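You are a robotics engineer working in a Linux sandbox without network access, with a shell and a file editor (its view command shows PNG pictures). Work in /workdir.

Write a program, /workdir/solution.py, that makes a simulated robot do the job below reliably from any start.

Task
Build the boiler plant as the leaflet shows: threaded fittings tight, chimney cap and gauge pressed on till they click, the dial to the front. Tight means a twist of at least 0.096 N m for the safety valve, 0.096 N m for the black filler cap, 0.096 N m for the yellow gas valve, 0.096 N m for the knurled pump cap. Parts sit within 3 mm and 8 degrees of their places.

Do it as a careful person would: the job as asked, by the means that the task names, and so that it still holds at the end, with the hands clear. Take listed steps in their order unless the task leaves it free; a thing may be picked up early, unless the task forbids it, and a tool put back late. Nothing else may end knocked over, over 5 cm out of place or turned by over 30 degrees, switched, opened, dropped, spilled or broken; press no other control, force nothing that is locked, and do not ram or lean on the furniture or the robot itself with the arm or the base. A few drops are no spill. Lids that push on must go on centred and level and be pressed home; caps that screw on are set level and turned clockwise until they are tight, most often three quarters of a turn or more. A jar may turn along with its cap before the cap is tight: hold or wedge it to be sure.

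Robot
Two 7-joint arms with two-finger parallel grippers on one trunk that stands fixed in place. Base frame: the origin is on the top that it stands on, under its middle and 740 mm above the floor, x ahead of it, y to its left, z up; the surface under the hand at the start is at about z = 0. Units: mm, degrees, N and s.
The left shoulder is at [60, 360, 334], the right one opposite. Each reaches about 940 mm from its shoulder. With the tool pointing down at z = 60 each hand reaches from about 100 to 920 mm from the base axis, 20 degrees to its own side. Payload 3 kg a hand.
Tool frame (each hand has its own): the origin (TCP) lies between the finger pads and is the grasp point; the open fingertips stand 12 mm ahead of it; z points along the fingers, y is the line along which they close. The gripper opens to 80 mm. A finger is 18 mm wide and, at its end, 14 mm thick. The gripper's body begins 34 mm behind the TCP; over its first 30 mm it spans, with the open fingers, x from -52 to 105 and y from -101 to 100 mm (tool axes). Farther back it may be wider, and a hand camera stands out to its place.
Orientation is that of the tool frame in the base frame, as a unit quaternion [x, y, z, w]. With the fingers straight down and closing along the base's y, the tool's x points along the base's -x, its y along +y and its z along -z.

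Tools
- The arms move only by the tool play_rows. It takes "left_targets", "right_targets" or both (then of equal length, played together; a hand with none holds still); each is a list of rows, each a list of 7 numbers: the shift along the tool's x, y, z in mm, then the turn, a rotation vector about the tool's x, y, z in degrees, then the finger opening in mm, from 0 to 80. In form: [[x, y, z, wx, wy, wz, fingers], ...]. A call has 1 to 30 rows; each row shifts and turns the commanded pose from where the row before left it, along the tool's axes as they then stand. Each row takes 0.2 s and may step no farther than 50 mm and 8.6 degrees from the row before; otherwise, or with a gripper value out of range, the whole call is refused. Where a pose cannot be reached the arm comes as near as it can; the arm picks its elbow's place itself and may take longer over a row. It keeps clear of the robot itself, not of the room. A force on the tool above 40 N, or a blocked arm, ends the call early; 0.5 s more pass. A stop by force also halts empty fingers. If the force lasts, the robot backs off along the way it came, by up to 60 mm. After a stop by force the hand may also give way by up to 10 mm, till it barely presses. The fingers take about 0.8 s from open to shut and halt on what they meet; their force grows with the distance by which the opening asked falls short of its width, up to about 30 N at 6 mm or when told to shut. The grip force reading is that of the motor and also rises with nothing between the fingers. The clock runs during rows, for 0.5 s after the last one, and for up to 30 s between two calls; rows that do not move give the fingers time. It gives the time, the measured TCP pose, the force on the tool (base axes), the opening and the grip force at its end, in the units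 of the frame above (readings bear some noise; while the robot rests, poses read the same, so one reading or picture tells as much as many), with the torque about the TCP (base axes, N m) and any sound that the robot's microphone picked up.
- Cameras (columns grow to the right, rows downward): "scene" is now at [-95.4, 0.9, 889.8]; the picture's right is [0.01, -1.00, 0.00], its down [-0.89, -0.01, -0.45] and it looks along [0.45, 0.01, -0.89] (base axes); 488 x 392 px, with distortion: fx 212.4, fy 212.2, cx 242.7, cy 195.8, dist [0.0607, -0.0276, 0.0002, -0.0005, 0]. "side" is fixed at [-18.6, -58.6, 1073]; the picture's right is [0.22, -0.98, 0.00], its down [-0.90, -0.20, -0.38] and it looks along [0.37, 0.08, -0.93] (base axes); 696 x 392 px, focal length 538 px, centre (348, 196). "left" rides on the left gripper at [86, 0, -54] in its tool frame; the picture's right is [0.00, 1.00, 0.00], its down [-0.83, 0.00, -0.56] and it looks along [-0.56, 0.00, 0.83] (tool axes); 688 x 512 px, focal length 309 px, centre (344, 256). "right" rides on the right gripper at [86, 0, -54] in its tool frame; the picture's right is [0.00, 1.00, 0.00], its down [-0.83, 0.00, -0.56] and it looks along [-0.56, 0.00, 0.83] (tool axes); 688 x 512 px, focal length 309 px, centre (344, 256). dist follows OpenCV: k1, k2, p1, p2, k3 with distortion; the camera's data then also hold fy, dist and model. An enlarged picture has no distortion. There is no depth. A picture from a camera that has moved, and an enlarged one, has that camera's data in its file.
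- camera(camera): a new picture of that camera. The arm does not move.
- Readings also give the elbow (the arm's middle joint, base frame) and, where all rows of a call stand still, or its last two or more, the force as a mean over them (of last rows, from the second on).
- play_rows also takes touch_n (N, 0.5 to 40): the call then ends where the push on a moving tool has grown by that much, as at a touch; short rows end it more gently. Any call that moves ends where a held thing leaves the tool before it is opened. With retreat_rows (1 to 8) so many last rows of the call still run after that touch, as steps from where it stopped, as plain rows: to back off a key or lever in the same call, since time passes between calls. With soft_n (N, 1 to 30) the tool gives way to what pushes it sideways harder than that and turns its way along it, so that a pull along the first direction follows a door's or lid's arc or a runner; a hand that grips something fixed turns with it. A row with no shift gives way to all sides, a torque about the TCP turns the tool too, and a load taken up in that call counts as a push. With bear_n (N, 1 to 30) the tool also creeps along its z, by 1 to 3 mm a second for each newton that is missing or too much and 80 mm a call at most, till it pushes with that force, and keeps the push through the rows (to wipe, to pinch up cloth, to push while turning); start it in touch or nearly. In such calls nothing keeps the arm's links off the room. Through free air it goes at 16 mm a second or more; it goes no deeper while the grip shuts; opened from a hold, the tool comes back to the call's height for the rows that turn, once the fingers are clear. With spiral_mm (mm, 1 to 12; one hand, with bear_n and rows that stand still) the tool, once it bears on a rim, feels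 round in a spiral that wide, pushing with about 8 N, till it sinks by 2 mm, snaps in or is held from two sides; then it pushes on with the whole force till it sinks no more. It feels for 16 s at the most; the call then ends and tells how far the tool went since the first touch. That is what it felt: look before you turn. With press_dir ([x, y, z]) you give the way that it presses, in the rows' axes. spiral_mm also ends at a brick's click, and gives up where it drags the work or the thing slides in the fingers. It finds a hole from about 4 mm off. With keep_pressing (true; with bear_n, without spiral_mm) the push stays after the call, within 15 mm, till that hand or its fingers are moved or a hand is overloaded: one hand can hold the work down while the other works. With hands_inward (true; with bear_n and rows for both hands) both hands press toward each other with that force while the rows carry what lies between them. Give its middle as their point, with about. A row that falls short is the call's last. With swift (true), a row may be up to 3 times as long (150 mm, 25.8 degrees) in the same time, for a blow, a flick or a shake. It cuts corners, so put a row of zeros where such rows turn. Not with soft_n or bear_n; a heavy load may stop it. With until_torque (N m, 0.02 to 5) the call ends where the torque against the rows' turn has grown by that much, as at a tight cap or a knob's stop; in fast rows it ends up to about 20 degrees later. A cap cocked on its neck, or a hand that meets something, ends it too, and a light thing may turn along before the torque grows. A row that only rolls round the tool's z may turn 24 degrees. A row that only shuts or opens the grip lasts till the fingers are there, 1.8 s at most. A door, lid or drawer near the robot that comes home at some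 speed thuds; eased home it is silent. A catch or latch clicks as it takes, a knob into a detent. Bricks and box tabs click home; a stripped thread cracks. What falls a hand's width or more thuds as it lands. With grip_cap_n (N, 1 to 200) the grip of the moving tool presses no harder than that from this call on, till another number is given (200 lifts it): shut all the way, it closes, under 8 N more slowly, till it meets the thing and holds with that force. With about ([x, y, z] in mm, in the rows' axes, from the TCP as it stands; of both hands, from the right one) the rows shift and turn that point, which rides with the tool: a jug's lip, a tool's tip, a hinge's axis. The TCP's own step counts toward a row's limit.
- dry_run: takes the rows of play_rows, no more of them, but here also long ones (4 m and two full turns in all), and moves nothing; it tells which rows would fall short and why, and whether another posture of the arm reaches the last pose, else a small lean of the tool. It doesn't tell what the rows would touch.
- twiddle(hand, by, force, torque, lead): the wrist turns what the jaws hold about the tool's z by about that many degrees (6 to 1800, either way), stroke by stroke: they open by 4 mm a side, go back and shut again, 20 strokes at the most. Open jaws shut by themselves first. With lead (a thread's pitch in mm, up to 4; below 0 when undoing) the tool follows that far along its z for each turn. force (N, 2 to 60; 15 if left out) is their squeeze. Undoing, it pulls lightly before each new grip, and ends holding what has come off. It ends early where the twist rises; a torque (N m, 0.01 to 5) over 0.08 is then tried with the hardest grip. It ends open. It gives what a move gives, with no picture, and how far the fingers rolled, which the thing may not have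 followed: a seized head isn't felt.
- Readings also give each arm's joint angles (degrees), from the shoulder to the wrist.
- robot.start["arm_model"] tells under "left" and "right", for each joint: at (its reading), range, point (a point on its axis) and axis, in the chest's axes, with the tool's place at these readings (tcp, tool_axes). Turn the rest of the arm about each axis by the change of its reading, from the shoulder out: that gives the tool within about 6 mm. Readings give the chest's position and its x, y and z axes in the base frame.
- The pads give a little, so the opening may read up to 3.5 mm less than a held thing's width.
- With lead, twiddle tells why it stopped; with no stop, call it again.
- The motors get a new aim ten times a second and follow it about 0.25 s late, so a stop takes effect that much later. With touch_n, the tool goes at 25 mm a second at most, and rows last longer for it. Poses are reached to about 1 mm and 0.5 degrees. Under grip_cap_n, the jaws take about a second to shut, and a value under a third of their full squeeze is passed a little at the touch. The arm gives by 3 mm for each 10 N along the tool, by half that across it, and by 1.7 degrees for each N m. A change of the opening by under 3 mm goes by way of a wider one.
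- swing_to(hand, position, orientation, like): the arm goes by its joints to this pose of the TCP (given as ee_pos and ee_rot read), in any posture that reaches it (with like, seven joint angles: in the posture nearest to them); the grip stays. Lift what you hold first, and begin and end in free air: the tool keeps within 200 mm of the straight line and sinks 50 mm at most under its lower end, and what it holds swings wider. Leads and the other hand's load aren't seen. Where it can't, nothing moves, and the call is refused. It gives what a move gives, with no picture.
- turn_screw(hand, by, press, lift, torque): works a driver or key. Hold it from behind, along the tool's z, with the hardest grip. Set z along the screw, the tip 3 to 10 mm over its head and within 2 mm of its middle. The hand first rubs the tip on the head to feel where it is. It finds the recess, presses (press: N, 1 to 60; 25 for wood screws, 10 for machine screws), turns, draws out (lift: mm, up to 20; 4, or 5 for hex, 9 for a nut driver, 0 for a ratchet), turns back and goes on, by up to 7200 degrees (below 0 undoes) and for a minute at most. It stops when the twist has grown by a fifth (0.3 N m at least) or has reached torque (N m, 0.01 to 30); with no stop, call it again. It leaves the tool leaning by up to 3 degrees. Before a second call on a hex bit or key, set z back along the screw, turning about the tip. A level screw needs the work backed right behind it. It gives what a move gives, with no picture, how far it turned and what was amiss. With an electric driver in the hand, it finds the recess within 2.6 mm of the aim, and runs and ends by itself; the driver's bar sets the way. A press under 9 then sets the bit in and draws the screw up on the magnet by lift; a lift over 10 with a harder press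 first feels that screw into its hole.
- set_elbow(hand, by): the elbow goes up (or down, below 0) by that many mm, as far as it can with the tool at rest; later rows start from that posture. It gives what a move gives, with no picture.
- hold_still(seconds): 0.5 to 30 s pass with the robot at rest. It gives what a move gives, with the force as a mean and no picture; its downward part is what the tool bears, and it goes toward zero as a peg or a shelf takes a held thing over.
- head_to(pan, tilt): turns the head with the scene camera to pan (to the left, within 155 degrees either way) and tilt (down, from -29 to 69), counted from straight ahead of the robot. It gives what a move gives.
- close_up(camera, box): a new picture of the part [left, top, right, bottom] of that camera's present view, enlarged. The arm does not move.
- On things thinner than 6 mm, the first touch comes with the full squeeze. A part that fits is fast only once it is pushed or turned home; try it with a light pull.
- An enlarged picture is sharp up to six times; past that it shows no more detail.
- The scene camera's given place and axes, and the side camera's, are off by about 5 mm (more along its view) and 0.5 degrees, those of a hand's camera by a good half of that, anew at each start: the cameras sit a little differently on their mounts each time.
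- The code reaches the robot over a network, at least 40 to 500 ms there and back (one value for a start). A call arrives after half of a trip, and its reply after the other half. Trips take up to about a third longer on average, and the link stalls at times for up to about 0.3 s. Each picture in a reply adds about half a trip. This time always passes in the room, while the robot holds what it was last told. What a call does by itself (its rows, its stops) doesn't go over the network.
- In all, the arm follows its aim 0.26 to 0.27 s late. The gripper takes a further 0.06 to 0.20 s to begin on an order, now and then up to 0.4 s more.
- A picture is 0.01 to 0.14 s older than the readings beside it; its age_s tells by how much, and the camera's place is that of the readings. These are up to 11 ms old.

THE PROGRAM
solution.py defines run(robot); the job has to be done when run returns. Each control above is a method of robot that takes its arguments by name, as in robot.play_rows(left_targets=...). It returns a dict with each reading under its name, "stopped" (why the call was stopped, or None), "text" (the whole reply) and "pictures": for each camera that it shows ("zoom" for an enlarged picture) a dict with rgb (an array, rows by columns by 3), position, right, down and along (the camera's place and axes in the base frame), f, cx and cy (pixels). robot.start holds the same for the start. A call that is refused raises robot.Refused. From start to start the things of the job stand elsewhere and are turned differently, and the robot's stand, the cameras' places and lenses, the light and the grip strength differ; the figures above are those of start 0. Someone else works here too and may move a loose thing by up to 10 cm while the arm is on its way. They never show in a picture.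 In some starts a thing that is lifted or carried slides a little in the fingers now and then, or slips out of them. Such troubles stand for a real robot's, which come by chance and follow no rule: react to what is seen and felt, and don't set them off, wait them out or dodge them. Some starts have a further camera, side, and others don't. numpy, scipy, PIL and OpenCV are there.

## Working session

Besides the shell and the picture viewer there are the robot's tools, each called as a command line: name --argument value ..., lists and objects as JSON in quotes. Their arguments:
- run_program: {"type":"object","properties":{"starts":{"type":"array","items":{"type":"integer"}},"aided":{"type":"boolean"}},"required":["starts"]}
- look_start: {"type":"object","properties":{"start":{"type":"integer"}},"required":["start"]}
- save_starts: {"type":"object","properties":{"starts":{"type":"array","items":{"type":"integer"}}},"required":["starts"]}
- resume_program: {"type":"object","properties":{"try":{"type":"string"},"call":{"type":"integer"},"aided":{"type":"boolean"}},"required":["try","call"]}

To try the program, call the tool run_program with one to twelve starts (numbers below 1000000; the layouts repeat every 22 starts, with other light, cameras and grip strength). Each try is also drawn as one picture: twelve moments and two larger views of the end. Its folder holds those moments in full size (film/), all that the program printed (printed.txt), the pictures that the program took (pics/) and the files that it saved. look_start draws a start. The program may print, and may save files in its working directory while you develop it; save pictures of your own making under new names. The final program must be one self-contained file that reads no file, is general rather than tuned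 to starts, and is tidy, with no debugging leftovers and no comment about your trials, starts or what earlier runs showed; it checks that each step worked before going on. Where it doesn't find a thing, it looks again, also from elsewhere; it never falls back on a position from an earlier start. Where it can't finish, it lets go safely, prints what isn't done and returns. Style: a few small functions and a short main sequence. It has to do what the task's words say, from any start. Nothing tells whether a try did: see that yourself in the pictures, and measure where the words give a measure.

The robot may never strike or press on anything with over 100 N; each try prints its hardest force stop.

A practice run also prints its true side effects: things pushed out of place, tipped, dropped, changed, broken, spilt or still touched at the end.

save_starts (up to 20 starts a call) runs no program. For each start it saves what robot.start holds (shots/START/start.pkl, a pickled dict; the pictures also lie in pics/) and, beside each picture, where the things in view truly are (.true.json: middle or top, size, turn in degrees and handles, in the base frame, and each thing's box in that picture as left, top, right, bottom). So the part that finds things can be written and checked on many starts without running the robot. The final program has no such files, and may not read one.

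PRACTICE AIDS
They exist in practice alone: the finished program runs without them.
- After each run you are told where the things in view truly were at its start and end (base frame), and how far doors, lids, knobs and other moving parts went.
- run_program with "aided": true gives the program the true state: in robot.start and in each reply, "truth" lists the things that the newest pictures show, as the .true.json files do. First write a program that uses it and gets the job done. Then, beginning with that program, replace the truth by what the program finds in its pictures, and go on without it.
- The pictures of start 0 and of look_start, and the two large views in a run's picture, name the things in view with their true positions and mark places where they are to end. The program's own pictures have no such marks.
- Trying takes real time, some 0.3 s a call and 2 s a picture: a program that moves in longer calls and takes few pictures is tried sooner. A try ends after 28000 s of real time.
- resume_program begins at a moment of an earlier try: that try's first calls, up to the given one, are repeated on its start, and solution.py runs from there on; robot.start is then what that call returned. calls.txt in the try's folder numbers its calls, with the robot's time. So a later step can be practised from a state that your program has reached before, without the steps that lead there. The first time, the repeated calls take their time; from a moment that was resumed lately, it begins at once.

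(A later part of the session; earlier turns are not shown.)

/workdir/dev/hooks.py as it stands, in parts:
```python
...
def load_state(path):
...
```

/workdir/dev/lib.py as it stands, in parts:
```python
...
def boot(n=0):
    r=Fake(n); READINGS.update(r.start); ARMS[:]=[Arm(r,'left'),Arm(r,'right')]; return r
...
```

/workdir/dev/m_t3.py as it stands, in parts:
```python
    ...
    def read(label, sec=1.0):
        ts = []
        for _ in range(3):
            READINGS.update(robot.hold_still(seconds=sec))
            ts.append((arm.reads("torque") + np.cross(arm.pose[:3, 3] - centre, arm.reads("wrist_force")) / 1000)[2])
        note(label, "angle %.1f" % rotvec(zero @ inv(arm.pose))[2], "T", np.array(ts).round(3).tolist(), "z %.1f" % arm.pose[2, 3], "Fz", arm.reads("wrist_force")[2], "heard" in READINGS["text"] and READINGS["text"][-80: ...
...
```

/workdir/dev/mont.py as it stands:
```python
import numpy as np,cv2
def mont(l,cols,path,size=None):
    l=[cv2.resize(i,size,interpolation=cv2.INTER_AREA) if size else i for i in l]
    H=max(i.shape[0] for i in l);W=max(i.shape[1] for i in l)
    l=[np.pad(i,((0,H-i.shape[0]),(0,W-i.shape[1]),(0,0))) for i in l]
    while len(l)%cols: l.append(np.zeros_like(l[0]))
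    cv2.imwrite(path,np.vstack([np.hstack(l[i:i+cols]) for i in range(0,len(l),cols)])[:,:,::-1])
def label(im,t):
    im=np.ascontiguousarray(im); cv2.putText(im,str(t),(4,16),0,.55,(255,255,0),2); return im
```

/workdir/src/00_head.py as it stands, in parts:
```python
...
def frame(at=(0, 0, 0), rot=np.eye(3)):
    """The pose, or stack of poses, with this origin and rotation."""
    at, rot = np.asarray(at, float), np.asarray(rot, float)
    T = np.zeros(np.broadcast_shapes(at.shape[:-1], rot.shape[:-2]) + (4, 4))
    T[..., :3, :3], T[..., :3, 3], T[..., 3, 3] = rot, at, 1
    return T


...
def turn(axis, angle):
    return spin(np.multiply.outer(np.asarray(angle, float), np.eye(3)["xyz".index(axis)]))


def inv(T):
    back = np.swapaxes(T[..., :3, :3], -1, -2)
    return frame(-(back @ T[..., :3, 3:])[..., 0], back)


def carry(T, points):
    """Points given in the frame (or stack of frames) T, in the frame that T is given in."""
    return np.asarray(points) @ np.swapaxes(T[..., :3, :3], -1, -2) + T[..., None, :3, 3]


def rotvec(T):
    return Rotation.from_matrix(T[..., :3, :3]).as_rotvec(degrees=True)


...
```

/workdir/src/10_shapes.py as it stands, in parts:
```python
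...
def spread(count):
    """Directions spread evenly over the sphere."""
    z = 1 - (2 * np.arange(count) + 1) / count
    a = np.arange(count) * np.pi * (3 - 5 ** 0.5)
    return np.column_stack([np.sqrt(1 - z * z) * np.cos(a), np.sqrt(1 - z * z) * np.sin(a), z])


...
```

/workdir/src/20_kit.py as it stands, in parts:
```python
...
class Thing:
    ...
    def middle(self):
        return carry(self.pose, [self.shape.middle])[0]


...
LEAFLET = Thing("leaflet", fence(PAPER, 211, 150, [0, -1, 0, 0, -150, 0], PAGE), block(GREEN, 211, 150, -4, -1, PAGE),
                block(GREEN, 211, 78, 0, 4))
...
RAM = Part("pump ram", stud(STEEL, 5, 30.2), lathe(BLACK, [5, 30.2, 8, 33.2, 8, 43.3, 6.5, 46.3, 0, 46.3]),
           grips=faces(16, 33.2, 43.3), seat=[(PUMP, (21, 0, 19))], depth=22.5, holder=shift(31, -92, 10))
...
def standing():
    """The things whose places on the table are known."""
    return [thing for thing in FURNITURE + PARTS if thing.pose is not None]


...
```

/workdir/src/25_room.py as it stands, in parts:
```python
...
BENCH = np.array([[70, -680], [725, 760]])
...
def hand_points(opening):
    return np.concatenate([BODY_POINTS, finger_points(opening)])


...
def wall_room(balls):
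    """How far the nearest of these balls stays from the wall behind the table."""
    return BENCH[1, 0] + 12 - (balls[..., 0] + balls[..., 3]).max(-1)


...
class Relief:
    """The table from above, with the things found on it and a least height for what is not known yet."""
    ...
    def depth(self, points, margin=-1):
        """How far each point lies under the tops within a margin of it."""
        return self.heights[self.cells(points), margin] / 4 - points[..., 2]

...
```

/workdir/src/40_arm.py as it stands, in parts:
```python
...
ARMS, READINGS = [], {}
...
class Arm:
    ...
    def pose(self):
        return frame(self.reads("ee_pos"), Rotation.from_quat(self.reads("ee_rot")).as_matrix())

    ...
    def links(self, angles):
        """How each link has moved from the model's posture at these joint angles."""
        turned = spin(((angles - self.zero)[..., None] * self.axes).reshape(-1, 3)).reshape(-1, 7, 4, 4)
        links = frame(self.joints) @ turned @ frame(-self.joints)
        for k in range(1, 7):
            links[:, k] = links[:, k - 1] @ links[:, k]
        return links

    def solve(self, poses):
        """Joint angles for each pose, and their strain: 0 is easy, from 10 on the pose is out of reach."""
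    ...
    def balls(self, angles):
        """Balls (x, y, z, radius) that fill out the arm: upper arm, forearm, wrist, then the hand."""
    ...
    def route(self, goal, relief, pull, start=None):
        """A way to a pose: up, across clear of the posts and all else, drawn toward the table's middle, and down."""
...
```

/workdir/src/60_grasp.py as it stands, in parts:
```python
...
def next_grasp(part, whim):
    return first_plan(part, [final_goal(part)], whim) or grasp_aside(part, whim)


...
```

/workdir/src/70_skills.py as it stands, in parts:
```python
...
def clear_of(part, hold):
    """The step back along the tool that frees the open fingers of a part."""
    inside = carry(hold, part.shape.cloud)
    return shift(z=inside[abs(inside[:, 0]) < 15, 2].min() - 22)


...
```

```bash
cd /workdir && export OMP_NUM_THREADS=1 OPENBLAS_NUM_THREADS=1 && cat > tmp/q1.py <<'E'
exec(open('/workdir/dev/lib.py').read())
boot(16); load_state('runs/038_start60/states/1224.pkl')
L,R=ARMS
np.set_printoptions(suppress=True,precision=0,linewidth=200)
a=np.array([-59.,60,77,116,-5,74,48])
print(L.balls(a[None])[0]); print((L.links(a[None])[:,6]@L.tool)[0].round(2))
print('low',L.low,'high',L.high)
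for t in standing(): print(t.name,t.middle.round(), carry(t.pose,t.shape.corners)[:,2].max().round())
print(BENCH)
E
python3 tmp/q1.py; sed -n 1640,1668p runs/038_start60/log.txt | cut -c1-220; grep -c . runs/038_start60/calls.txt; cat runs/038_start60/printed.txt | tail
```

```text
[[130. 477. 413.  75.]
 [201. 595. 492.  75.]
 [275. 561. 476.  75.]
 [349. 505. 446.  70.]
 [424. 449. 415.  70.]
 [498. 393. 385.  70.]
 [573. 337. 354.  70.]
 [642. 288. 331.  62.]
 [601. 245. 294.  52.]
 [606. 168. 292.  62.]
 [532. 254. 238.  52.]
 [563. 205. 259.  52.]
 [505. 197. 325.  32.]
 [547. 142. 241.  34.]
 [511. 197. 217.  34.]]
[[ -1.  -1.  -1. 522.]
 [ -0.   1.  -1. 162.]
 [  1.  -0.  -1. 222.]
 [  0.   0.   0.   1.]]
low [-164.  -99. -164.    6. -164.  -33. -209.] high [164.  99. 164. 177. 164. 179. 119.]
plain board [375. 350.   5.] 10.0
board with holders [ 374. -250.    9.] 18.0
leaflet [612. 109. 133.] 265.0
bedplate [380.  49.   7.] 14.0
left saddle [426. 151.  31.] 54.0
right saddle [426. -53.  31.] 54.0
burner [407.  50.  32.] 56.0
boiler [418.  48.  78.] 115.0
filler cap [426.   3. 111.] 121.0
safety valve [426.  77. 123.] 144.0
chimney [426. 117. 131.] 161.0
dome [426.  39. 116.] 131.0
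gauge [426. -28. 129.] 157.0
chimney cap [426. 116. 161.] 168.0
pump [323.  24.  33.] 56.0
water tank [322. -63.  32.] 56.0
gas tank [325. 132.  38.] 69.0
wing valve [323.  33.  38.] 48.0
pump cap [323.  32.  42.] 55.0
gas valve [325. 140.  77.] 93.0
pump ram [ 202. -359.   23.] 46.0
yellow pipe [ 334. -170.   31.] 52.0
white pipe [ 560. -401.    6.] 13.0
blue pipe [ 435. -196.   31.] 52.0
[[  70 -680]
 [ 715  585]]
[3721 cpu 171 t2394.2] stroke 20 4.92 T -0.01 F [ 0.3  0.  -0.4] 3
[3722 cpu 171 t2395.2]   play r 1  [325.1 139.5  86.8] F [-0.8  0.2 -0.4] T [0.02 0.   0.  ] w 29.0 
[3724 cpu 171 t2397.0]   play r 6  [324.7 140.  118. ] F [ 1.  -0.5  0.5] T [ 0.   -0.03 -0.03] w 29.0 
[3724 cpu 171 t2397.0] CHECKPOINT 1218 gas valve False rss 292
[3726 cpu 171 t2400.2]   play r 11  [293.   81.6 180.3] F [ 0.3 -0.6  0.7] T [ 0.    0.01 -0.01] w 29.0 
[3726 cpu 171 t2400.2] travel right 1.71 0.26 [ 59.   5.  -8. 148. -65.  -6.  57.]
[3727 cpu 171 t2400.2] view 234 right f 1408 [236.87  -8.33 188.63]
[3730 cpu 171 t2404.0]   play r 14  [313.3 146.8 205.9] F [-0.7  0.4  0.3] T [ 0.01  0.01 -0.04] w 29.0 
[3730 cpu 171 t2404.0] travel right 2.11 0.31 [ 63.  12.   2. 122.  -9.  46. 101.]
[3731 cpu 171 t2404.0] view 235 right f 1401 [233.64 195.19 256.21]
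[3731 cpu 171 t2404.0] sits gas valve 0.39 [-0.17  0.12 -0.06] [0.36 0.24 0.  ] 0
[3731 cpu 171 t2404.0] CHECKPOINT 1224 gas valve True rss 292
[3735 cpu 171 t2411.1]   play r 30  [ 320.8 -359.7  158.1] F [ 0.   0.2 -0.5] T [ 0.01  0.03 -0.01] w 29.0 
[3735 cpu 171 t2411.1] travel right 1.43 0.31 [  31.  -15.  -33.  160.   -8.   63. -173.]
[3737 cpu 171 t2411.1] view 236 right f 1599 [ 425.37 -362.96  166.62]
[3740 cpu 171 t2414.6]   play r 12  [ 252.  -539.1  201. ] F [-0.5 -0.5 -0.8] T [ 0.04  0.03 -0.04] w 29.0 
[3740 cpu 171 t2414.6] travel right 2.19 0.44 [  -5.  -30.  -49.  160.   -8.   68. -145.]
[3741 cpu 171 t2414.6] view 237 right f 1841 [ 276.52 -641.46  208.6 ]
[3741 cpu 172 t2414.6]   choose pump ram [ 202.22 -359.22   22.79] tilt 0 0.64 1.01 0.33 t0 | 0.65 0.98 0.33 t0
[3741 cpu 172 t2414.6]   flip [126, -2]
[3741 cpu 172 t2414.6] inspect pump ram 0.64 0.33 [ 202. -359.   23.] tilt 0 d[ 0.16 -0.06 -0.23] tilt 0.5 yaw 1.7
[3742 cpu 172 t2414.6] PLAN pump ram 10.80 left 16 32 [ 0.1   0.03 42.79] lean 50 ['pump']
[3745 cpu 172 t2420.3]   play r 20  [ 370.1 -579.7  358.9] F [-0.5  0.3  0.1] T [-0.03 -0.02  0.04] w 29.0 
[3745 cpu 172 t2420.3] travel right 1.14 0.20 [-31. -31.  -4. 145.  -2.  66.   2.]
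[3748 cpu 172 t2423.7]   play l 32  [520.1 155.8 224.1] F [-0.8  0.9  0.1] T [-0.02 -0.01  0.02] w 31.7 row 15: the force on the tool passed its limit at 40 N ;  stops so far: 1, the hardest at 40 N
[3748 cpu 172 t2423.7] travel left 611.75 28.13 [-59.  60.  77. 116.  -5.  74.  48.]
[3751 cpu 172 t2427.3]   play l 15  [368.1 584.7 356.9] F [ 0.1 -0.6  0.1] T [0.01 0.   0.01] w 31.7  stops so far: 1, the hardest at 40 N
[3751 cpu 173 t2427.3] PLAN pump ram 11.81 right 16 32 [-0.11  0.   40.39] lean 50 ['pump']
[3753 cpu 173 t2431.5]   play r 15  [ 224.  -360.3   59.6] F [ 0.  -0.6  0.5] T [-0.01  0.    0.  ] w 31.7  stops so far: 1, the hardest at 40 N
1449
The boiler plant is built.
```

```bash
cd /workdir && export OMP_NUM_THREADS=1 OPENBLAS_NUM_THREADS=1 && sed -n 1228,1236p runs/038_start60/calls.txt | cut -c1-300; cat > tmp/q1.py <<'E'
exec(open('/workdir/dev/lib.py').read())
boot(16); load_state('runs/038_start60/states/1224.pkl')
L,R=ARMS
np.set_printoptions(suppress=True,precision=0,linewidth=200)
print(carry(LEAFLET.pose,LEAFLET.shape.corners).round()[:12])
RAM.pose=frame(RAM.middle)@turn('z',rotvec(RAM.pose)[2])@frame(-RAM.shape.middle)
g=next_grasp(RAM,0); print(g.cost,g.arm.side,g.pose[:3,3])
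tool=RAM.pose@g.pose; goal=tool@clear_of(RAM,inv(g.pose)); print(goal.round(2), L.solve(goal[None]))
READINGS['left_ee_pos']=L.home[:3,3]; READINGS['left_ee_rot']=Rotation.from_matrix(L.home[:3,:3]).as_quat(); READINGS['left_joint angles']=L.solve(L.home[None])[0][0]
print(READINGS['left_joint angles'])
L.opening=32; rel=Relief()
for pull in (0,70):
  path=L.route(goal,rel,pull); ang,s=L.solve(path); b=L.balls(ang)
  for i,p in enumerate(path):
    print(i+1,p[:3,3],np.round(p[:3,2]*100),ang[i],'wall',wall_room(b[i]).round(),'relief',rel.depth(carry(p,hand_points(32))).max().round(), rel.depth(b[i,2:,None,:3]+b[i,2:,None,3:]*spread(14)).max(1).round())
E
python3 tmp/q1.py; grep -n "travel left" runs/038_start60/log.txt | tail -8 | cut -c1-200
```

```text
1228 2411.5 s dry_run
1229 2414.6 s play_rows
1230 2414.7 s close_up
1231 2415.7 s dry_run
1232 2420.3 s play_rows
1233 2420.3 s dry_run
1234 2423.7 s play_rows
1235 2427.3 s play_rows
1236 2427.9 s dry_run
[[535. 320.   0.]
 [535. 320.   4.]
 [538. 320.   6.]
 [539. 320.   5.]
 [541. 320.   4.]
 [688. 320. 265.]
 [689. 320. 265.]
 [691. 320.  -0.]
 [691. 320.   4.]
 [691. 320. 263.]
 [613. 242.   0.]
 [613. 242.   4.]]
10.769723560250375 left [ 0.  0. 43.]
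[[  -1.   -0.   -1.  224.]
 [  -0.    1.   -0. -354.]
 [   1.    0.   -1.   61.]
 [   0.    0.    0.    1.]] (array([[59., 64., 11., 65., 41., 71., 57.]]), array([0.]))
[-35. -31.   0. 145.   0.  66.  -0.]
1 [380. 575. 360.] [   0.   -1. -100.] [-34. -30.  -0. 144.   0.  66.   0.] wall 250.0 relief -348.0 [-579. -564. -543. -523. -503. -508. -447. -393. -382. -382. -397. -341. -340.]
2 [408. 558. 360.] [   0.   -3. -100.] [-30. -27.  -0. 141.   2.  66.   3.] wall 222.0 relief -347.0 [-584. -567. -536. -515. -504. -508. -447. -385. -380. -382. -398. -342. -340.]
3 [444. 532. 359.] [  -0.   -6. -100.] [-25. -22.  -0. 138.   3.  66.   5.] wall 188.0 relief -338.0 [-588. -570. -538. -516. -503. -506. -445. -385. -377. -380. -388. -331. -338.]
4 [477. 503. 356.] [  -1.   -9. -100.] [-21. -18.  -0. 134.   5.  67.   8.] wall 155.0 relief -334.0 [-590. -571. -538. -515. -491. -493. -432. -383. -373. -368. -387. -329. -334.]
5 [506. 471. 352.] [ -2. -12. -99.] [-16. -14.  -0. 131.   7.  67.  10.] wall 126.0 relief -327.0 [-591. -561. -537. -512. -488. -488. -428. -388. -367. -363. -385. -326. -319.]
6 [533. 436. 346.] [ -4. -15. -99.] [-12. -10.  -0. 127.   9.  67.  13.] wall 99.0 relief -320.0 [-590. -559. -534. -508. -483. -491. -429. -384. -351. -365. -381. -326. -313.]
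7 [555. 399. 340.] [ -6. -17. -98.] [ -8.  -6.   0. 124.  10.  67.  15.] wall 76.0 relief -207.0 [-587. -556. -530. -503. -477. -483. -422. -235. -350. -358. -377. -306. -311.]
8 [574. 359. 332.] [ -8. -20. -98.] [ -4.  -3.   0. 121.  12.  67.  17.] wall 56.0 relief -166.0 [-584. -551. -524. -497. -469. -474. -404. -170. -341. -240. -371. -169. -303.]
9 [590. 319. 324.] [-10. -22. -97.] [ -0.   1.   0. 118.  14.  68.  19.] wall 40.0 relief -131.0 [-579. -546. -517. -489. -435. -286. -240. -134. -332. -175. -342. -122. -188.]
10 [601. 277. 315.] [-13. -24. -96.] [  4.   4.   1. 115.  16.  68.  21.] wall 27.0 relief -93.0 [-563. -539. -510. -481. -373. -223. -175. -102. -190. -124. -313.  -94. -134.]
11 [602. 235. 305.] [-15. -26. -95.] [  7.   7.   1. 114.  17.  68.  23.] wall 25.0 relief -77.0 [-559. -533. -502. -472. -334. -197. -157.  -89. -142. -108. -302.  -84. -118.]
12 [600. 192. 295.] [-18. -28. -94.] [ 11.   9.   1. 112.  19.  67.  25.] wall 25.0 relief -66.0 [-554. -526. -494. -462. -314. -178. -146.  -78. -125.  -97. -291.  -77. -109.]
13 [596. 149. 284.] [-22. -29. -93.] [ 14.  12.   1. 110.  21.  67.  26.] wall 25.0 relief -58.0 [-547. -519. -485. -452. -297. -161. -133.  -67. -115.  -87. -286.  -71. -103.]
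14 [589. 107. 272.] [-25. -30. -92.] [ 18.  14.   2. 108.  23.  67.  28.] wall 25.0 relief -55.0 [-540. -510. -475. -412. -283. -148. -120.  -63. -110.  -84. -283.  -71. -101.]
15 [582.  65. 261.] [-28. -31. -91.] [ 21.  18.   2. 106.  25.  67.  30.] wall 25.0 relief -51.0 [-531. -500. -450. -330. -267. -132. -107.  -57. -103.  -77. -280.  -71. -100.]
16 [575.  24. 248.] [-32. -31. -90.] [ 24.  21.   3. 103.  26.  68.  32.] wall 25.0 relief -46.0 [-519. -488. -323. -267. -250. -117.  -94.  -52.  -96.  -73. -278.  -71.  -99.]
17 [568. -18. 235.] [-35. -32. -88.] [27. 25.  3. 98. 27. 68. 34.] wall 25.0 relief -43.0 [-504. -453. -308. -252. -232. -101.  -84.  -47.  -91.  -67. -274.  -69.  -97.]
18 [560. -59. 221.] [-39. -32. -86.] [29. 30.  4. 93. 29. 69. 36.] wall 25.0 relief -38.0 [-486. -422. -262. -265. -211.  -84.  -73.  -32.  -82.  -60. -267.  -69.  -96.]
19 [543. -97. 207.] [-43. -31. -85.] [32. 34.  5. 90. 30. 70. 38.] wall 34.0 relief -50.0 [-462. -367. -246. -250. -208.  -82.  -78.  -33.  -93.  -69. -268.  -95. -109.]
20 [ 521. -133.  194.] [-46. -31. -83.] [35. 37.  5. 87. 31. 70. 40.] wall 49.0 relief -78.0 [-441. -349. -232. -244. -214.  -86.  -91. -113. -111.  -88. -247. -174. -132.]
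21 [ 496. -167.  180.] [-50. -30. -81.] [37. 40.  6. 85. 32. 70. 42.] wall 67.0 relief -115.0 [-428. -364. -237. -200. -222.  -88. -112. -205. -134. -155. -206. -151. -139.]
22 [ 469. -198.  166.] [-53. -29. -79.] [40. 43.  7. 82. 34. 70. 44.] wall 87.0 relief -98.0 [-419. -335. -222. -184. -237. -121. -191. -180. -153. -163. -189. -121.  -92.]
23 [ 440. -228.  152.] [-57. -28. -77.] [43. 46.  7. 80. 35. 70. 46.] wall 109.0 relief -81.0 [-369. -319. -226. -214. -252. -252. -197. -163. -105. -122. -176. -116.  -73.]
24 [ 408. -255.  137.] [-60. -27. -75.] [46. 49.  8. 77. 36. 70. 47.] wall 134.0 relief -83.0 [-357. -304. -245. -161. -217. -224. -169. -137.  -82. -132. -204. -109.  -59.]
25 [ 375. -280.  122.] [-63. -25. -73.] [48. 52.  9. 75. 37. 70. 49.] wall 161.0 relief -91.0 [-356. -304. -217. -144. -223. -199. -155. -127.  -68.  -89. -187.  -85.  -86.]
26 [ 340. -302.  108.] [-66. -23. -71.] [51. 55.  9. 72. 38. 70. 51.] wall 189.0 relief -60.0 [-341. -290. -257. -224. -171. -178. -124. -101.  -86.  -99. -168.  -78.  -69.]
27 [ 302. -322.   96.] [-69. -21. -69.] [54. 57. 10. 70. 39. 71. 53.] wall 220.0 relief -66.0 [-327. -276. -234. -208. -157. -171. -132.  -95.  -66.  -86. -166.  -65.  -53.]
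28 [ 262. -340.   96.] [-72. -19. -67.] [57. 59. 10. 68. 40. 71. 56.] wall 255.0 relief -65.0 [-359. -316. -228. -192. -193. -156. -127.  -90.  -74.  -84. -166.  -63.  -61.]
29 [ 235. -354.   95.] [-75. -16. -64.] [59. 61. 11. 65. 41. 73. 58.] wall 277.0 relief -44.0 [-347. -309. -228. -185. -171. -151. -123.  -95.  -82.  -82. -133.  -44.  -54.]
30 [ 224. -354.   95.] [-75. -16. -64.] [59. 60. 11. 67. 42. 72. 58.] wall 288.0 relief -34.0 [-353. -313. -232. -187. -167. -151. -123.  -95.  -82.  -82. -131.  -44.  -54.]
31 [ 224. -354.   88.] [-75. -16. -64.] [59. 61. 11. 67. 42. 72. 58.] wall 288.0 relief -27.0 [-349. -309. -227. -181. -161. -144. -117.  -88.  -75.  -75. -124.  -38.  -47.]
32 [ 224. -354.   68.] [-75. -16. -64.] [59. 63. 11. 65. 41. 71. 57.] wall 288.0 relief -7.0 [-335. -294. -211. -163. -142. -124.  -97.  -68.  -55.  -55. -104.  -18.  -27.]
33 [ 224. -354.   61.] [-75. -16. -64.] [59. 64. 11. 65. 41. 71. 57.] wall 288.0 relief -1.0 [-331. -289. -206. -157. -135. -117.  -90.  -62.  -48.  -48.  -98.  -11.  -21.]
1 [371. 569. 360.] [   0.   -0. -100.] [-34. -32.   0. 146.   0.  66.   1.] wall 258.0 relief -348.0 [-576. -561. -541. -512. -502. -507. -447. -392. -382. -382. -396. -340. -340.]
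2 [374. 536. 360.] [   0.   -0. -100.] [-29. -35.   0. 148.   0.  67.   6.] wall 256.0 relief -348.0 [-570. -557. -539. -510. -502. -507. -447. -383. -382. -382. -396. -340. -340.]
3 [391. 501. 360.] [   0.   -1. -100.] [-23. -35.  -0. 148.   1.  68.  11.] wall 239.0 relief -339.0 [-571. -557. -539. -511. -493. -498. -437. -384. -381. -372. -387. -331. -340.]
4 [426. 475. 360.] [  -0.   -5. -100.] [-18. -30.  -0. 144.   3.  67.  13.] wall 205.0 relief -337.0 [-580. -564. -534. -514. -493. -497. -437. -385. -379. -372. -389. -332. -329.]
5 [458. 445. 357.] [  -1.   -8. -100.] [-14. -25.  -0. 140.   5.  66.  16.] wall 174.0 relief -333.0 [-586. -568. -536. -514. -492. -494. -434. -384. -365. -369. -388. -330. -326.]
6 [486. 412. 353.] [ -2. -11. -99.] [ -9. -20.  -0. 137.   7.  66.  18.] wall 146.0 relief -328.0 [-589. -570. -536. -512. -488. -490. -429. -369. -359. -365. -386. -327. -321.]
7 [511. 376. 348.] [ -3. -14. -99.] [ -5. -16.  -0. 133.   9.  66.  20.] wall 122.0 relief -287.0 [-591. -570. -534. -508. -483. -483. -423. -303. -352. -359. -382. -304. -315.]
8 [530. 338. 341.] [ -5. -17. -98.] [ -1. -12.  -0. 130.  11.  65.  22.] wall 101.0 relief -247.0 [-590. -558. -531. -503. -476. -427. -375. -240. -344. -315. -377. -242. -307.]
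9 [546. 298. 333.] [ -8. -20. -98.] [  3.  -8.   0. 127.  13.  65.  23.] wall 85.0 relief -213.0 [-588. -555. -526. -497. -468. -367. -313. -205. -321. -250. -372. -206. -262.]
10 [557. 256. 324.] [-10. -22. -97.] [  7.  -4.   0. 124.  15.  65.  25.] wall 73.0 relief -180.0 [-585. -550. -519. -489. -452. -303. -264. -174. -262. -211. -365. -178. -218.]
11 [562. 214. 314.] [-13. -24. -96.] [ 11.  -1.   0. 122.  17.  65.  27.] wall 66.0 relief -159.0 [-581. -544. -512. -480. -419. -270. -238. -152. -221. -189. -364. -160. -197.]
12 [556. 172. 303.] [-16. -26. -95.] [ 15.   2.   1. 121.  19.  64.  28.] wall 70.0 relief -154.0 [-578. -539. -505. -471. -405. -257. -228. -148. -214. -184. -304. -160. -196.]
13 [547. 131. 291.] [-19. -28. -94.] [ 19.   4.   1. 120.  21.  63.  30.] wall 77.0 relief -152.0 [-574. -533. -497. -458. -394. -246. -222. -148. -212. -182. -199. -163. -195.]
14 [535.  91. 279.] [-23. -29. -93.] [ 22.   6.   1. 119.  24.  63.  31.] wall 83.0 relief -158.0 [-570. -526. -488. -391. -340. -239. -219. -152. -213. -186. -188. -172. -203.]
15 [521.  52. 265.] [-27. -31. -91.] [ 26.   9.   2. 118.  26.  62.  32.] wall 89.0 relief -163.0 [-554. -518. -454. -308. -248. -233. -219. -155. -215. -189. -200. -181. -211.]
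16 [514.  13. 247.] [-32. -31. -89.] [ 28.  13.   2. 114.  28.  63.  33.] wall 86.0 relief -151.0 [-543. -505. -424. -263. -259. -205. -198. -140. -193. -177. -165. -175. -190.]
17 [510. -26. 228.] [-37. -32. -87.] [ 30.  19.   3. 109.  30.  64.  33.] wall 78.0 relief -133.0 [-526. -434. -365. -243. -238. -167. -169. -119. -174. -156. -143. -160. -141.]
18 [500. -63. 208.] [-43. -31. -85.] [ 32.  25.   4. 105.  32.  65.  35.] wall 77.0 relief -124.0 [-508. -415. -337. -261. -259. -140. -153. -106. -146. -144. -139. -159. -107.]
19 [479. -96. 188.] [-48. -31. -82.] [ 35.  28.   5. 102.  34.  66.  36.] wall 88.0 relief -86.0 [-494. -369. -248. -221. -232. -135. -154. -114.  -95. -154. -140. -159.  -24.]
20 [ 455. -127.  170.] [-53. -29. -80.] [37. 32.  5. 99. 35. 67. 37.] wall 102.0 relief -21.0 [-479. -353. -280. -224. -187. -136. -161. -184.  -41. -167. -231. -110.  -27.]
21 [ 430. -162.  165.] [-57. -28. -77.] [40. 35.  6. 95. 37. 69. 40.] wall 117.0 relief -13.0 [-465. -341. -269. -190. -177. -151. -189. -169.  -57. -131. -222.  -96. -114.]
22 [ 408. -188.  138.] [-60. -26. -75.] [42. 40.  7. 92. 38. 68. 41.] wall 133.0 relief -49.0 [-448. -338. -268. -157. -179. -157. -162. -139.  -36.  -98. -172.  -68.  -74.]
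23 [ 380. -216.  120.] [-64. -24. -73.] [45. 44.  8. 89. 39. 68. 42.] wall 154.0 relief -56.0 [-430. -319. -261. -137. -157. -202. -125. -116.  -87.  -71. -157.  -78.  -47.]
24 [ 349. -241.  103.] [-67. -22. -71.] [48. 47.  8. 86. 40. 69. 45.] wall 178.0 relief -44.0 [-381. -302. -246. -164. -203. -148. -114.  -87.  -56.  -61. -164.  -70.  -34.]
25 [ 313. -265.   96.] [-70. -20. -68.] [51. 49.  9. 84. 41. 69. 47.] wall 207.0 relief -50.0 [-369. -308. -256. -242. -161. -160. -103.  -85.  -46.  -85. -158.  -56.  -53.]
26 [ 275. -285.   95.] [-74. -17. -65.] [54. 51.  9. 82. 42. 71. 50.] wall 239.0 relief -62.0 [-361. -342. -250. -224. -190. -137. -124.  -87.  -55.  -75. -165.  -62.  -58.]
27 [ 250. -319.   95.] [-75. -16. -64.] [56. 55. 10. 75. 42. 72. 54.] wall 261.0 relief -62.0 [-377. -329. -236. -198. -193. -159. -123.  -85.  -73.  -73. -165.  -61.  -61.]
28 [ 230. -345.   95.] [-75. -16. -64.] [59. 59. 11. 69. 42. 72. 57.] wall 281.0 relief -38.0 [-359. -318. -235. -189. -168. -151. -123.  -85.  -82.  -82. -133.  -44.  -54.]
29 [ 224. -354.   95.] [-75. -16. -64.] [59. 60. 11. 67. 42. 72. 58.] wall 288.0 relief -34.0 [-353. -313. -232. -187. -167. -151. -123.  -95.  -82.  -82. -131.  -44.  -54.]
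30 [ 224. -354.   88.] [-75. -16. -64.] [59. 61. 11. 67. 42. 72. 58.] wall 288.0 relief -27.0 [-349. -309. -227. -181. -161. -144. -117.  -88.  -75.  -75. -124.  -38.  -47.]
31 [ 224. -354.   68.] [-75. -16. -64.] [59. 63. 11. 65. 41. 71. 57.] wall 288.0 relief -7.0 [-335. -294. -211. -163. -142. -124.  -97.  -68.  -55.  -55. -104.  -18.  -27.]
32 [ 224. -354.   61.] [-75. -16. -64.] [59. 64. 11. 65. 41. 71. 57.] wall 288.0 relief -1.0 [-331. -289. -206. -157. -135. -117.  -90.  -62.  -48.  -48.  -98.  -11.  -21.]
1894:[4546 cpu 184 t2763.8] travel left 1.69 0.38 [ -17.   36.   72.  139.  -74.   46. -160.]
1916:[4613 cpu 185 t2795.9] travel left 2.22 0.13 [-45.  13.  97. 144. -12.  36. -58.]
1919:[4620 cpu 185 t2800.2] travel left 0.84 0.38 [   2.   53.   67.   98.  -35.   91. -145.]
1924:[4625 cpu 186 t2802.7] travel left 1.58 0.37 [ -44.   36.   92.  129.  -40.   63. -138.]
1927:[4631 cpu 186 t2807.0] travel left 2.33 0.46 [-99.  42. 116. 153. -25.  48. -64.]
1930:[4640 cpu 186 t2812.3] travel left 1.28 0.16 [-83.  18. 145. 154. -43.  46. 110.]
1933:[4645 cpu 186 t2815.8] travel left 2.02 0.43 [-81.  36. 123. 155. -40.  50.  28.]
1956:[4665 cpu 193 t2826.7] travel left 2.47 0.23 [-146.   60.  127.  141.  -44.   86.   39.]
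```

```bash
cd /workdir && export OMP_NUM_THREADS=1 OPENBLAS_NUM_THREADS=1 && head -1664 runs/038_start60/log.txt | grep "travel left" | tail -4 | cut -c1-200;  cat > tmp/q1.py <<'E'
exec(open('/workdir/dev/lib.py').read())
import re
boot(16); load_state('runs/038_start60/states/1224.pkl')
L,R=ARMS
np.set_printoptions(suppress=True,precision=0,linewidth=200)
line=[l for l in open('runs/038_start60/log.txt').readlines()[:1663] if 'travel left' in l][-1]
now=np.array(re.findall(r'-?\d+\.',line[line.rindex('['):]),float); print(now)
RAM.pose=frame(RAM.middle)@turn('z',rotvec(RAM.pose)[2])@frame(-RAM.shape.middle)
g=next_grasp(RAM,0); print(g.cost,g.arm.side,g.pose[:3,3])
tool=RAM.pose@g.pose; goal=tool@clear_of(RAM,inv(g.pose))
READINGS['left_ee_pos']=L.home[:3,3]; READINGS['left_ee_rot']=Rotation.from_matrix(L.home[:3,:3]).as_quat(); READINGS['left_joint angles']=now
a=np.array([-59.,60,77,116,-5,74,48]); T=(L.links(a[None])[:,6]@L.tool)[0]; print('stop',T[:3,3],T[:3,2]*100,T[:3,0]*100)
L.opening=32; rel=Relief()
for pull in (0,):
  path=L.route(goal,rel,pull); ang,s=L.solve(path); b=L.balls(ang)
  for i,p in enumerate(path[:22]):
    print(i+1,p[:3,3],np.round(p[:3,2]*100),ang[i],'wall',wall_room(b[i]).round(),'relief',rel.depth(carry(p,hand_points(32))).max().round(), rel.depth(b[i,2:,None,:3]+b[i,2:,None,3:]*spread(14)).max(1).round(), b[i,7])
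E
python3 tmp/q1.py
```

```text
[3427 cpu 168 t2203.9] travel left 3.92 0.30 [-68.  26.  95. 161. -45.  35.  55.]
[3474 cpu 170 t2232.6] travel left 1.95 0.29 [-75.  71.  98. 150. -54.  74. -80.]
[3480 cpu 170 t2236.9] travel left 3.12 0.30 [ -32.   78.   94.  126.  -61.  111. -144.]
[3491 cpu 170 t2246.4] travel left 3.59 0.16 [-148.   58.  127.  142.  -43.   84.   37.]
[-148.   58.  127.  142.  -43.   84.   37.]
10.769723560250375 left [ 0.  0. 43.]
stop [522. 162. 222.] [-59. -61. -53.] [-63.  -6.  77.]
1 [378. 573. 359.] [   0.   -3. -100.] [-34. -30.  -0. 144.   2.  67.  -1.] wall 252.0 relief -346.0 [-579. -564. -533. -523. -502. -506. -446. -393. -379. -381. -397. -340. -338.] [378. 580. 564.  62.]
2 [403. 552. 355.] [  0. -13. -99.] [-32. -26.  -0. 141.   7.  69.  -2.] wall 229.0 relief -340.0 [-585. -567. -536. -524. -502. -501. -441. -384. -370. -377. -397. -340. -332.] [403. 578. 559.  62.]
3 [434. 521. 349.] [ -2. -25. -97.] [-28. -21.  -0. 137.  13.  72.  -4.] wall 198.0 relief -330.0 [-589. -570. -536. -512. -498. -490. -432. -382. -356. -369. -391. -327. -322.] [438. 572. 548.  62.]
4 [462. 488. 342.] [ -6. -35. -93.] [-25. -15.  -0. 133.  18.  76.  -4.] wall 168.0 relief -312.0 [-591. -569. -534. -507. -491. -476. -420. -376. -341. -349. -383. -322. -312.] [475. 561. 533.  62.]
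5 [487. 453. 333.] [-12. -44. -89.] [-21. -10.  -0. 129.  22.  79.  -4.] wall 139.0 relief -299.0 [-590. -556. -527. -499. -470. -458. -395. -376. -325. -337. -379. -315. -290.] [511. 543. 515.  62.]
6 [509. 415. 323.] [-19. -51. -84.] [-18.  -4.   0. 125.  26.  82.  -3.] wall 112.0 relief -287.0 [-585. -549. -518. -487. -456. -436. -385. -364. -299. -323. -372. -305. -278.] [547. 520. 495.  62.]
7 [527. 377. 311.] [-26. -56. -79.] [-14.   1.   0. 121.  29.  85.  -1.] wall 86.0 relief -231.0 [-578. -540. -506. -473. -439. -414. -366. -236. -282. -315. -363. -249. -264.] [579. 493. 472.  62.]
8 [541. 337. 297.] [-33. -60. -73.] [-11.   6.   1. 117.  32.  87.   1.] wall 57.0 relief -183.0 [-559. -528. -492. -456. -429. -390. -348. -168. -271. -225. -352. -187. -250.] [608. 460. 447.  62.]
9 [552. 297. 283.] [-39. -62. -68.] [ -8.  11.   1. 114.  35.  89.   3.] wall 32.0 relief -106.0 [-548. -514. -475. -437. -408. -365. -182.  -93. -253. -153. -340. -143. -183.] [633. 424. 422.  62.]
10 [549. 257. 268.] [-45. -63. -63.] [ -4.  14.   2. 113.  37.  90.   5.] wall 23.0 relief -85.0 [-540. -503. -461. -419. -276. -122. -124.  -72. -161. -105. -312. -131. -158.] [642. 386. 397.  62.]
11 [537. 218. 252.] [-51. -63. -59.] [ -1.  16.   2. 114.  39.  90.   7.] wall 23.0 relief -74.0 [-534. -493. -447. -401. -239.  -80.  -77.  -51. -129.  -96. -304. -132. -164.] [642. 346. 372.  62.]
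12 [527. 178. 235.] [-56. -62. -55.] [  3.  19.   3. 113.  41.  90.  10.] wall 23.0 relief -54.0 [-526. -481. -431. -382. -187.  -30.  -62.  -32. -120.  -90. -294. -129. -164.] [642. 305. 347.  62.]
13 [517. 139. 217.] [-61. -61. -51.] [  7.  22.   3. 112.  43.  89.  12.] wall 23.0 relief -31.0 [-516. -468. -415. -338. -143.   -5.  -45.  -19. -113.  -81. -282. -125. -163.] [642. 263. 322.  62.]
14 [508.  96. 212.] [-65. -59. -48.] [ 10.  25.   4. 110.  45.  90.  16.] wall 23.0 relief -18.0 [-507. -458. -405. -320. -128.    6.  -41.  -16. -119.  -84. -245. -132. -113.] [642. 216. 311.  62.]
15 [500.  53. 212.] [-69. -56. -46.] [ 14.  27.   4. 107.  47.  91.  21.] wall 23.0 relief -16.0 [-498. -450. -398. -309. -122.   11.  -43.  -19. -129.  -90. -223. -144. -100.] [642. 167. 306.  62.]
16 [493.   9. 212.] [-72. -53. -44.] [ 18.  30.   5. 103.  48.  91.  27.] wall 24.0 relief -17.0 [-486. -440. -366. -299. -114.   15.  -45.  -22. -123.  -98. -222. -154.  -75.] [641. 117. 303.  62.]
17 [487. -35. 211.] [-75. -49. -44.] [22. 34.  5. 98. 49. 92. 32.] wall 24.0 relief -17.0 [-472. -406. -283. -266. -109.   17.  -47.  -26. -122. -103. -218. -162.  -73.] [641.  66. 301.  62.]
18 [482. -78. 209.] [-78. -45. -44.] [25. 38.  6. 91. 49. 92. 38.] wall 24.0 relief -17.0 [-441. -342. -222. -208. -102.   19.  -46.  -27. -121. -106. -219. -166.  -42.] [641.  14. 299.  62.]
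19 [ 472. -112.  185.] [-79. -42. -45.] [28. 43.  7. 86. 48. 91. 41.] wall 31.0 relief -24.0 [-380. -263. -199. -186.  -89.   27.  -39.  -24.  -76.  -99. -253. -147.  -32.] [634. -27. 277.  62.]
20 [ 449. -146.  175.] [-80. -38. -47.] [32. 45.  8. 85. 48. 89. 44.] wall 52.0 relief -16.0 [-371. -305. -201. -200. -116.    8.  -68. -160.  -31. -129. -232. -103. -135.] [613. -68. 271.  62.]
21 [ 426. -177.  156.] [-80. -35. -49.] [35. 47.  8. 82. 47. 86. 46.] wall 74.0 relief -14.0 [-358. -261. -186. -143. -138.  -10.  -98. -133.  -38. -102. -184.  -84.  -93.] [ 591. -105.  256.   62.]
22 [ 415. -190.  116.] [-80. -33. -50.] [36. 52.  9. 80. 46. 83. 46.] wall 85.0 relief -50.0 [-303. -234. -155. -108. -117.   10. -113.  -87.   -2.  -58. -143.  -39.  -53.] [ 580. -122.  217.   62.]
```

```bash
cd /workdir && grep -n "blue pipe" runs/038_start54/log.txt | cut -c1-200 | head -40
```

```text
95:[ 216 cpu  16 t 114.0]   guess blue pipe [ 190. -333.    6.] 0.57 0.57 | [ 347. -411.   16.] -0.04 -0.04 | [ 340. -347.   28.] -0.14 -0.14 | [ 295. -188.   29.] -0.17 -0.17 |
108:[ 236 cpu  20 t 114.0]   choose blue pipe [ 190.33 -333.46    6.03] tilt 89 0.21 1.00 0.53 t89 | 0.20 1.00 0.53 t89
116:[ 248 cpu  23 t 114.0]   guess blue pipe [ 190. -333.    6.] 0.73 0.73 | [ 205. -319.   29.] 0.03 0.03 | [ 195. -307.   16.] 0.03 0.03 | [ 137. -365.   39.] -0.00 -0.00 | [ 135. -347.   34.] -0.01
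117:[ 249 cpu  23 t 114.0]   choose blue pipe [ 190.26 -333.41    5.96] tilt 90 0.21 1.00 0.71 t90 | 0.21 1.00 0.71 t90
118:[ 252 cpu  24 t 114.0]   guess blue pipe [ 190. -334.    7.] 0.70 1.66 | [ 160. -362.   19.] 0.02 0.32 | [ 137. -372.   37.] -0.00 0.12 | [ 132. -356.   41.] -0.00 0.21 | [558. -80.  37.] 0.00 0.5
119:[ 252 cpu  25 t 114.0]   choose blue pipe [ 190.37 -333.58    6.26] tilt 90 0.21 1.00 0.69 t90 | 0.21 1.00 0.70 t90
2021:[5019 cpu 187 t3117.2]   choose blue pipe [ 191.09 -333.63    6.45] tilt 92 0.38 0.99 0.41 t92 | 0.39 1.01 0.41 t92
2023:[5019 cpu 187 t3117.2] inspect blue pipe 0.39 0.41 [ 191. -334.    6.] tilt 92 d[-0.46  0.94 -0.45] tilt 2.1 yaw 0.5
2024:[5023 cpu 190 t3117.2] PLAN blue pipe 15.25 left 11.90 27.90 [-8.98 11.25 34.96] lean 25 []
2033:[5052 cpu 190 t3137.0] hover blue pipe 0.57 209.00 d[-0.32 -0.1  -1.63] tilt 0.2 yaw -0.0
2037:[5059 cpu 190 t3142.4] gripped blue pipe 10.5 11.90 -0.65 -0.92 0.64 25.5
2040:[5066 cpu 190 t3146.9] TROUBLE the blue pipe is not where it was
2091:[5159 cpu 198 t3207.5]   guess blue pipe [ 187. -336.    4.] 0.80 0.40 | [ 177. -339.   30.] -0.05 -0.05 | [ 208. -322.   29.] 0.08 0.08 | [ 152. -339.   41.] 0.00 0.00 |
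2092:[5159 cpu 198 t3207.5]   choose blue pipe [ 188.21 -336.77    5.57] tilt 91 0.21 1.00 0.84 t91 | 0.21 1.00 0.80 t92
2093:[5159 cpu 199 t3207.5]   guess blue pipe [ 186. -336.    3.] 0.80 1.07 | [ 202. -324.   25.] 0.15 0.47 | [ 195. -341.   17.] -0.01 0.34 | [ 209. -321.   30.] 0.06 0.41 | [ 160. -347.   21.] 0.08 
2094:[5159 cpu 199 t3207.5]   choose blue pipe [ 187.72 -336.65    5.11] tilt 91 0.21 1.00 0.84 t91 | 0.21 1.00 0.84 t91
2095:[5160 cpu 199 t3207.5]   guess blue pipe [ 186. -336.    3.] 0.82 1.42 | [ 193. -339.   11.] 0.75 1.32 | [ 190. -337.    7.] 0.75 1.72 | [ 206. -323.   28.] 0.05 0.55 | [ 159. -343.   17.] 0.12 0
2096:[5160 cpu 199 t3207.5]   choose blue pipe [ 189.66 -337.11    6.79] tilt 91 0.22 1.00 0.73 t91 | 0.22 1.00 0.73 t91
2147:[5263 cpu 202 t3280.8]   guess blue pipe [ 189. -337.    6.] 0.68 0.68 | [ 194. -342.   16.] 0.08 0.08 | [ 144. -349.    5.] -0.13 -0.13 | [ 207. -325.   28.] 0.05 0.05 |
2148:[5263 cpu 202 t3280.8]   choose blue pipe [ 189.12 -337.16    6.42] tilt 91 0.21 1.00 0.70 t90 | 0.21 0.99 0.70 t91
2149:[5264 cpu 202 t3280.8]   guess blue pipe [ 189. -337.    6.] 0.70 1.34 | [ 191. -341.   12.] 0.04 0.04 | [ 134. -335.   40.] -0.00 -0.00 | [ 131. -349.   16.] -0.02 -0.02 | [ 200. -324.   22.] 0.
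2150:[5264 cpu 202 t3280.8]   choose blue pipe [ 189.07 -337.15    6.35] tilt 90 0.21 1.00 0.70 t90 | 0.21 1.00 0.69 t90
2151:[5265 cpu 203 t3280.8]   guess blue pipe [ 189. -337.    6.] 0.69 1.69 | [ 189. -337.    6.] 0.79 1.74 | [ 154. -346.   10.] -0.07 0.21 | [ 189. -337.    7.] 0.75 1.70 | [ 200. -327.   22.] 0.13 
2152:[5265 cpu 203 t3280.8]   choose blue pipe [ 189.45 -337.29    6.64] tilt 90 0.21 1.00 0.76 t90 | 0.21 1.00 0.76 t90
2153:[5265 cpu 203 t3280.8] SEARCHED blue pipe [ 237. -296.    0.] [ 189. -337.    7.] 0.21 0.76
2154:[5265 cpu 203 t3280.8] CHECKPOINT 1600 blue pipe False rss 312
2163:[5294 cpu 204 t3303.1]   choose blue pipe [ 190.38 -337.58    6.67] tilt 92 0.44 1.00 0.75 t92 | 0.44 1.00 0.76 t92
2165:[5294 cpu 204 t3303.1] inspect blue pipe 0.44 0.76 [ 190. -338.    7.] tilt 92 d[-0.68  0.61 -0.74] tilt 1.6 yaw -0.5
2166:[5295 cpu 205 t3303.1] PLAN blue pipe 14.46 left 11.90 27.90 [-9.03 11.26 35.07] lean 25 []
2182:[5329 cpu 208 t3320.8] NOGRASP blue pipe [ 190. -338.    7.]
2183:[5341 cpu 220 t3320.8] CHECKPOINT 1623 blue pipe False rss 312
2192:[5378 cpu 221 t3354.4]   choose blue pipe [ 190.41 -337.69    6.71] tilt 92 0.44 1.00 0.75 t92 | 0.44 1.00 0.75 t92
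2194:[5378 cpu 221 t3354.4] inspect blue pipe 0.44 0.75 [ 190. -338.    7.] tilt 92 d[ 0.04  0.07 -0.12] tilt 0.1 yaw -0.0
2195:[5387 cpu 230 t3354.4] NOGRASP blue pipe [ 190. -338.    7.]
2196:[5421 cpu 264 t3354.4] CHECKPOINT 1631 blue pipe False rss 312
2203:[5460 cpu 264 t3391.5]   choose blue pipe [ 189.13 -336.83    6.11] tilt 92 0.43 0.97 0.13 t92 | 0.12 1.03 0.12 t94
2205:[5460 cpu 264 t3391.5] inspect blue pipe 0.43 0.13 [ 189. -337.    6.] tilt 92 d[ 0.49 -0.7   1.46] tilt 0.3 yaw -0.1
2206:[5460 cpu 264 t3391.5] NOGRASP blue pipe [ 189. -337.    6.]
2207:[5462 cpu 266 t3391.5] CHECKPOINT 1637 blue pipe False rss 312
2214:[5476 cpu 266 t3400.9]   choose blue pipe [ 189.39 -336.84    6.19] tilt 92 0.38 1.00 0.48 t92 | 0.38 1.00 0.48 t92
```

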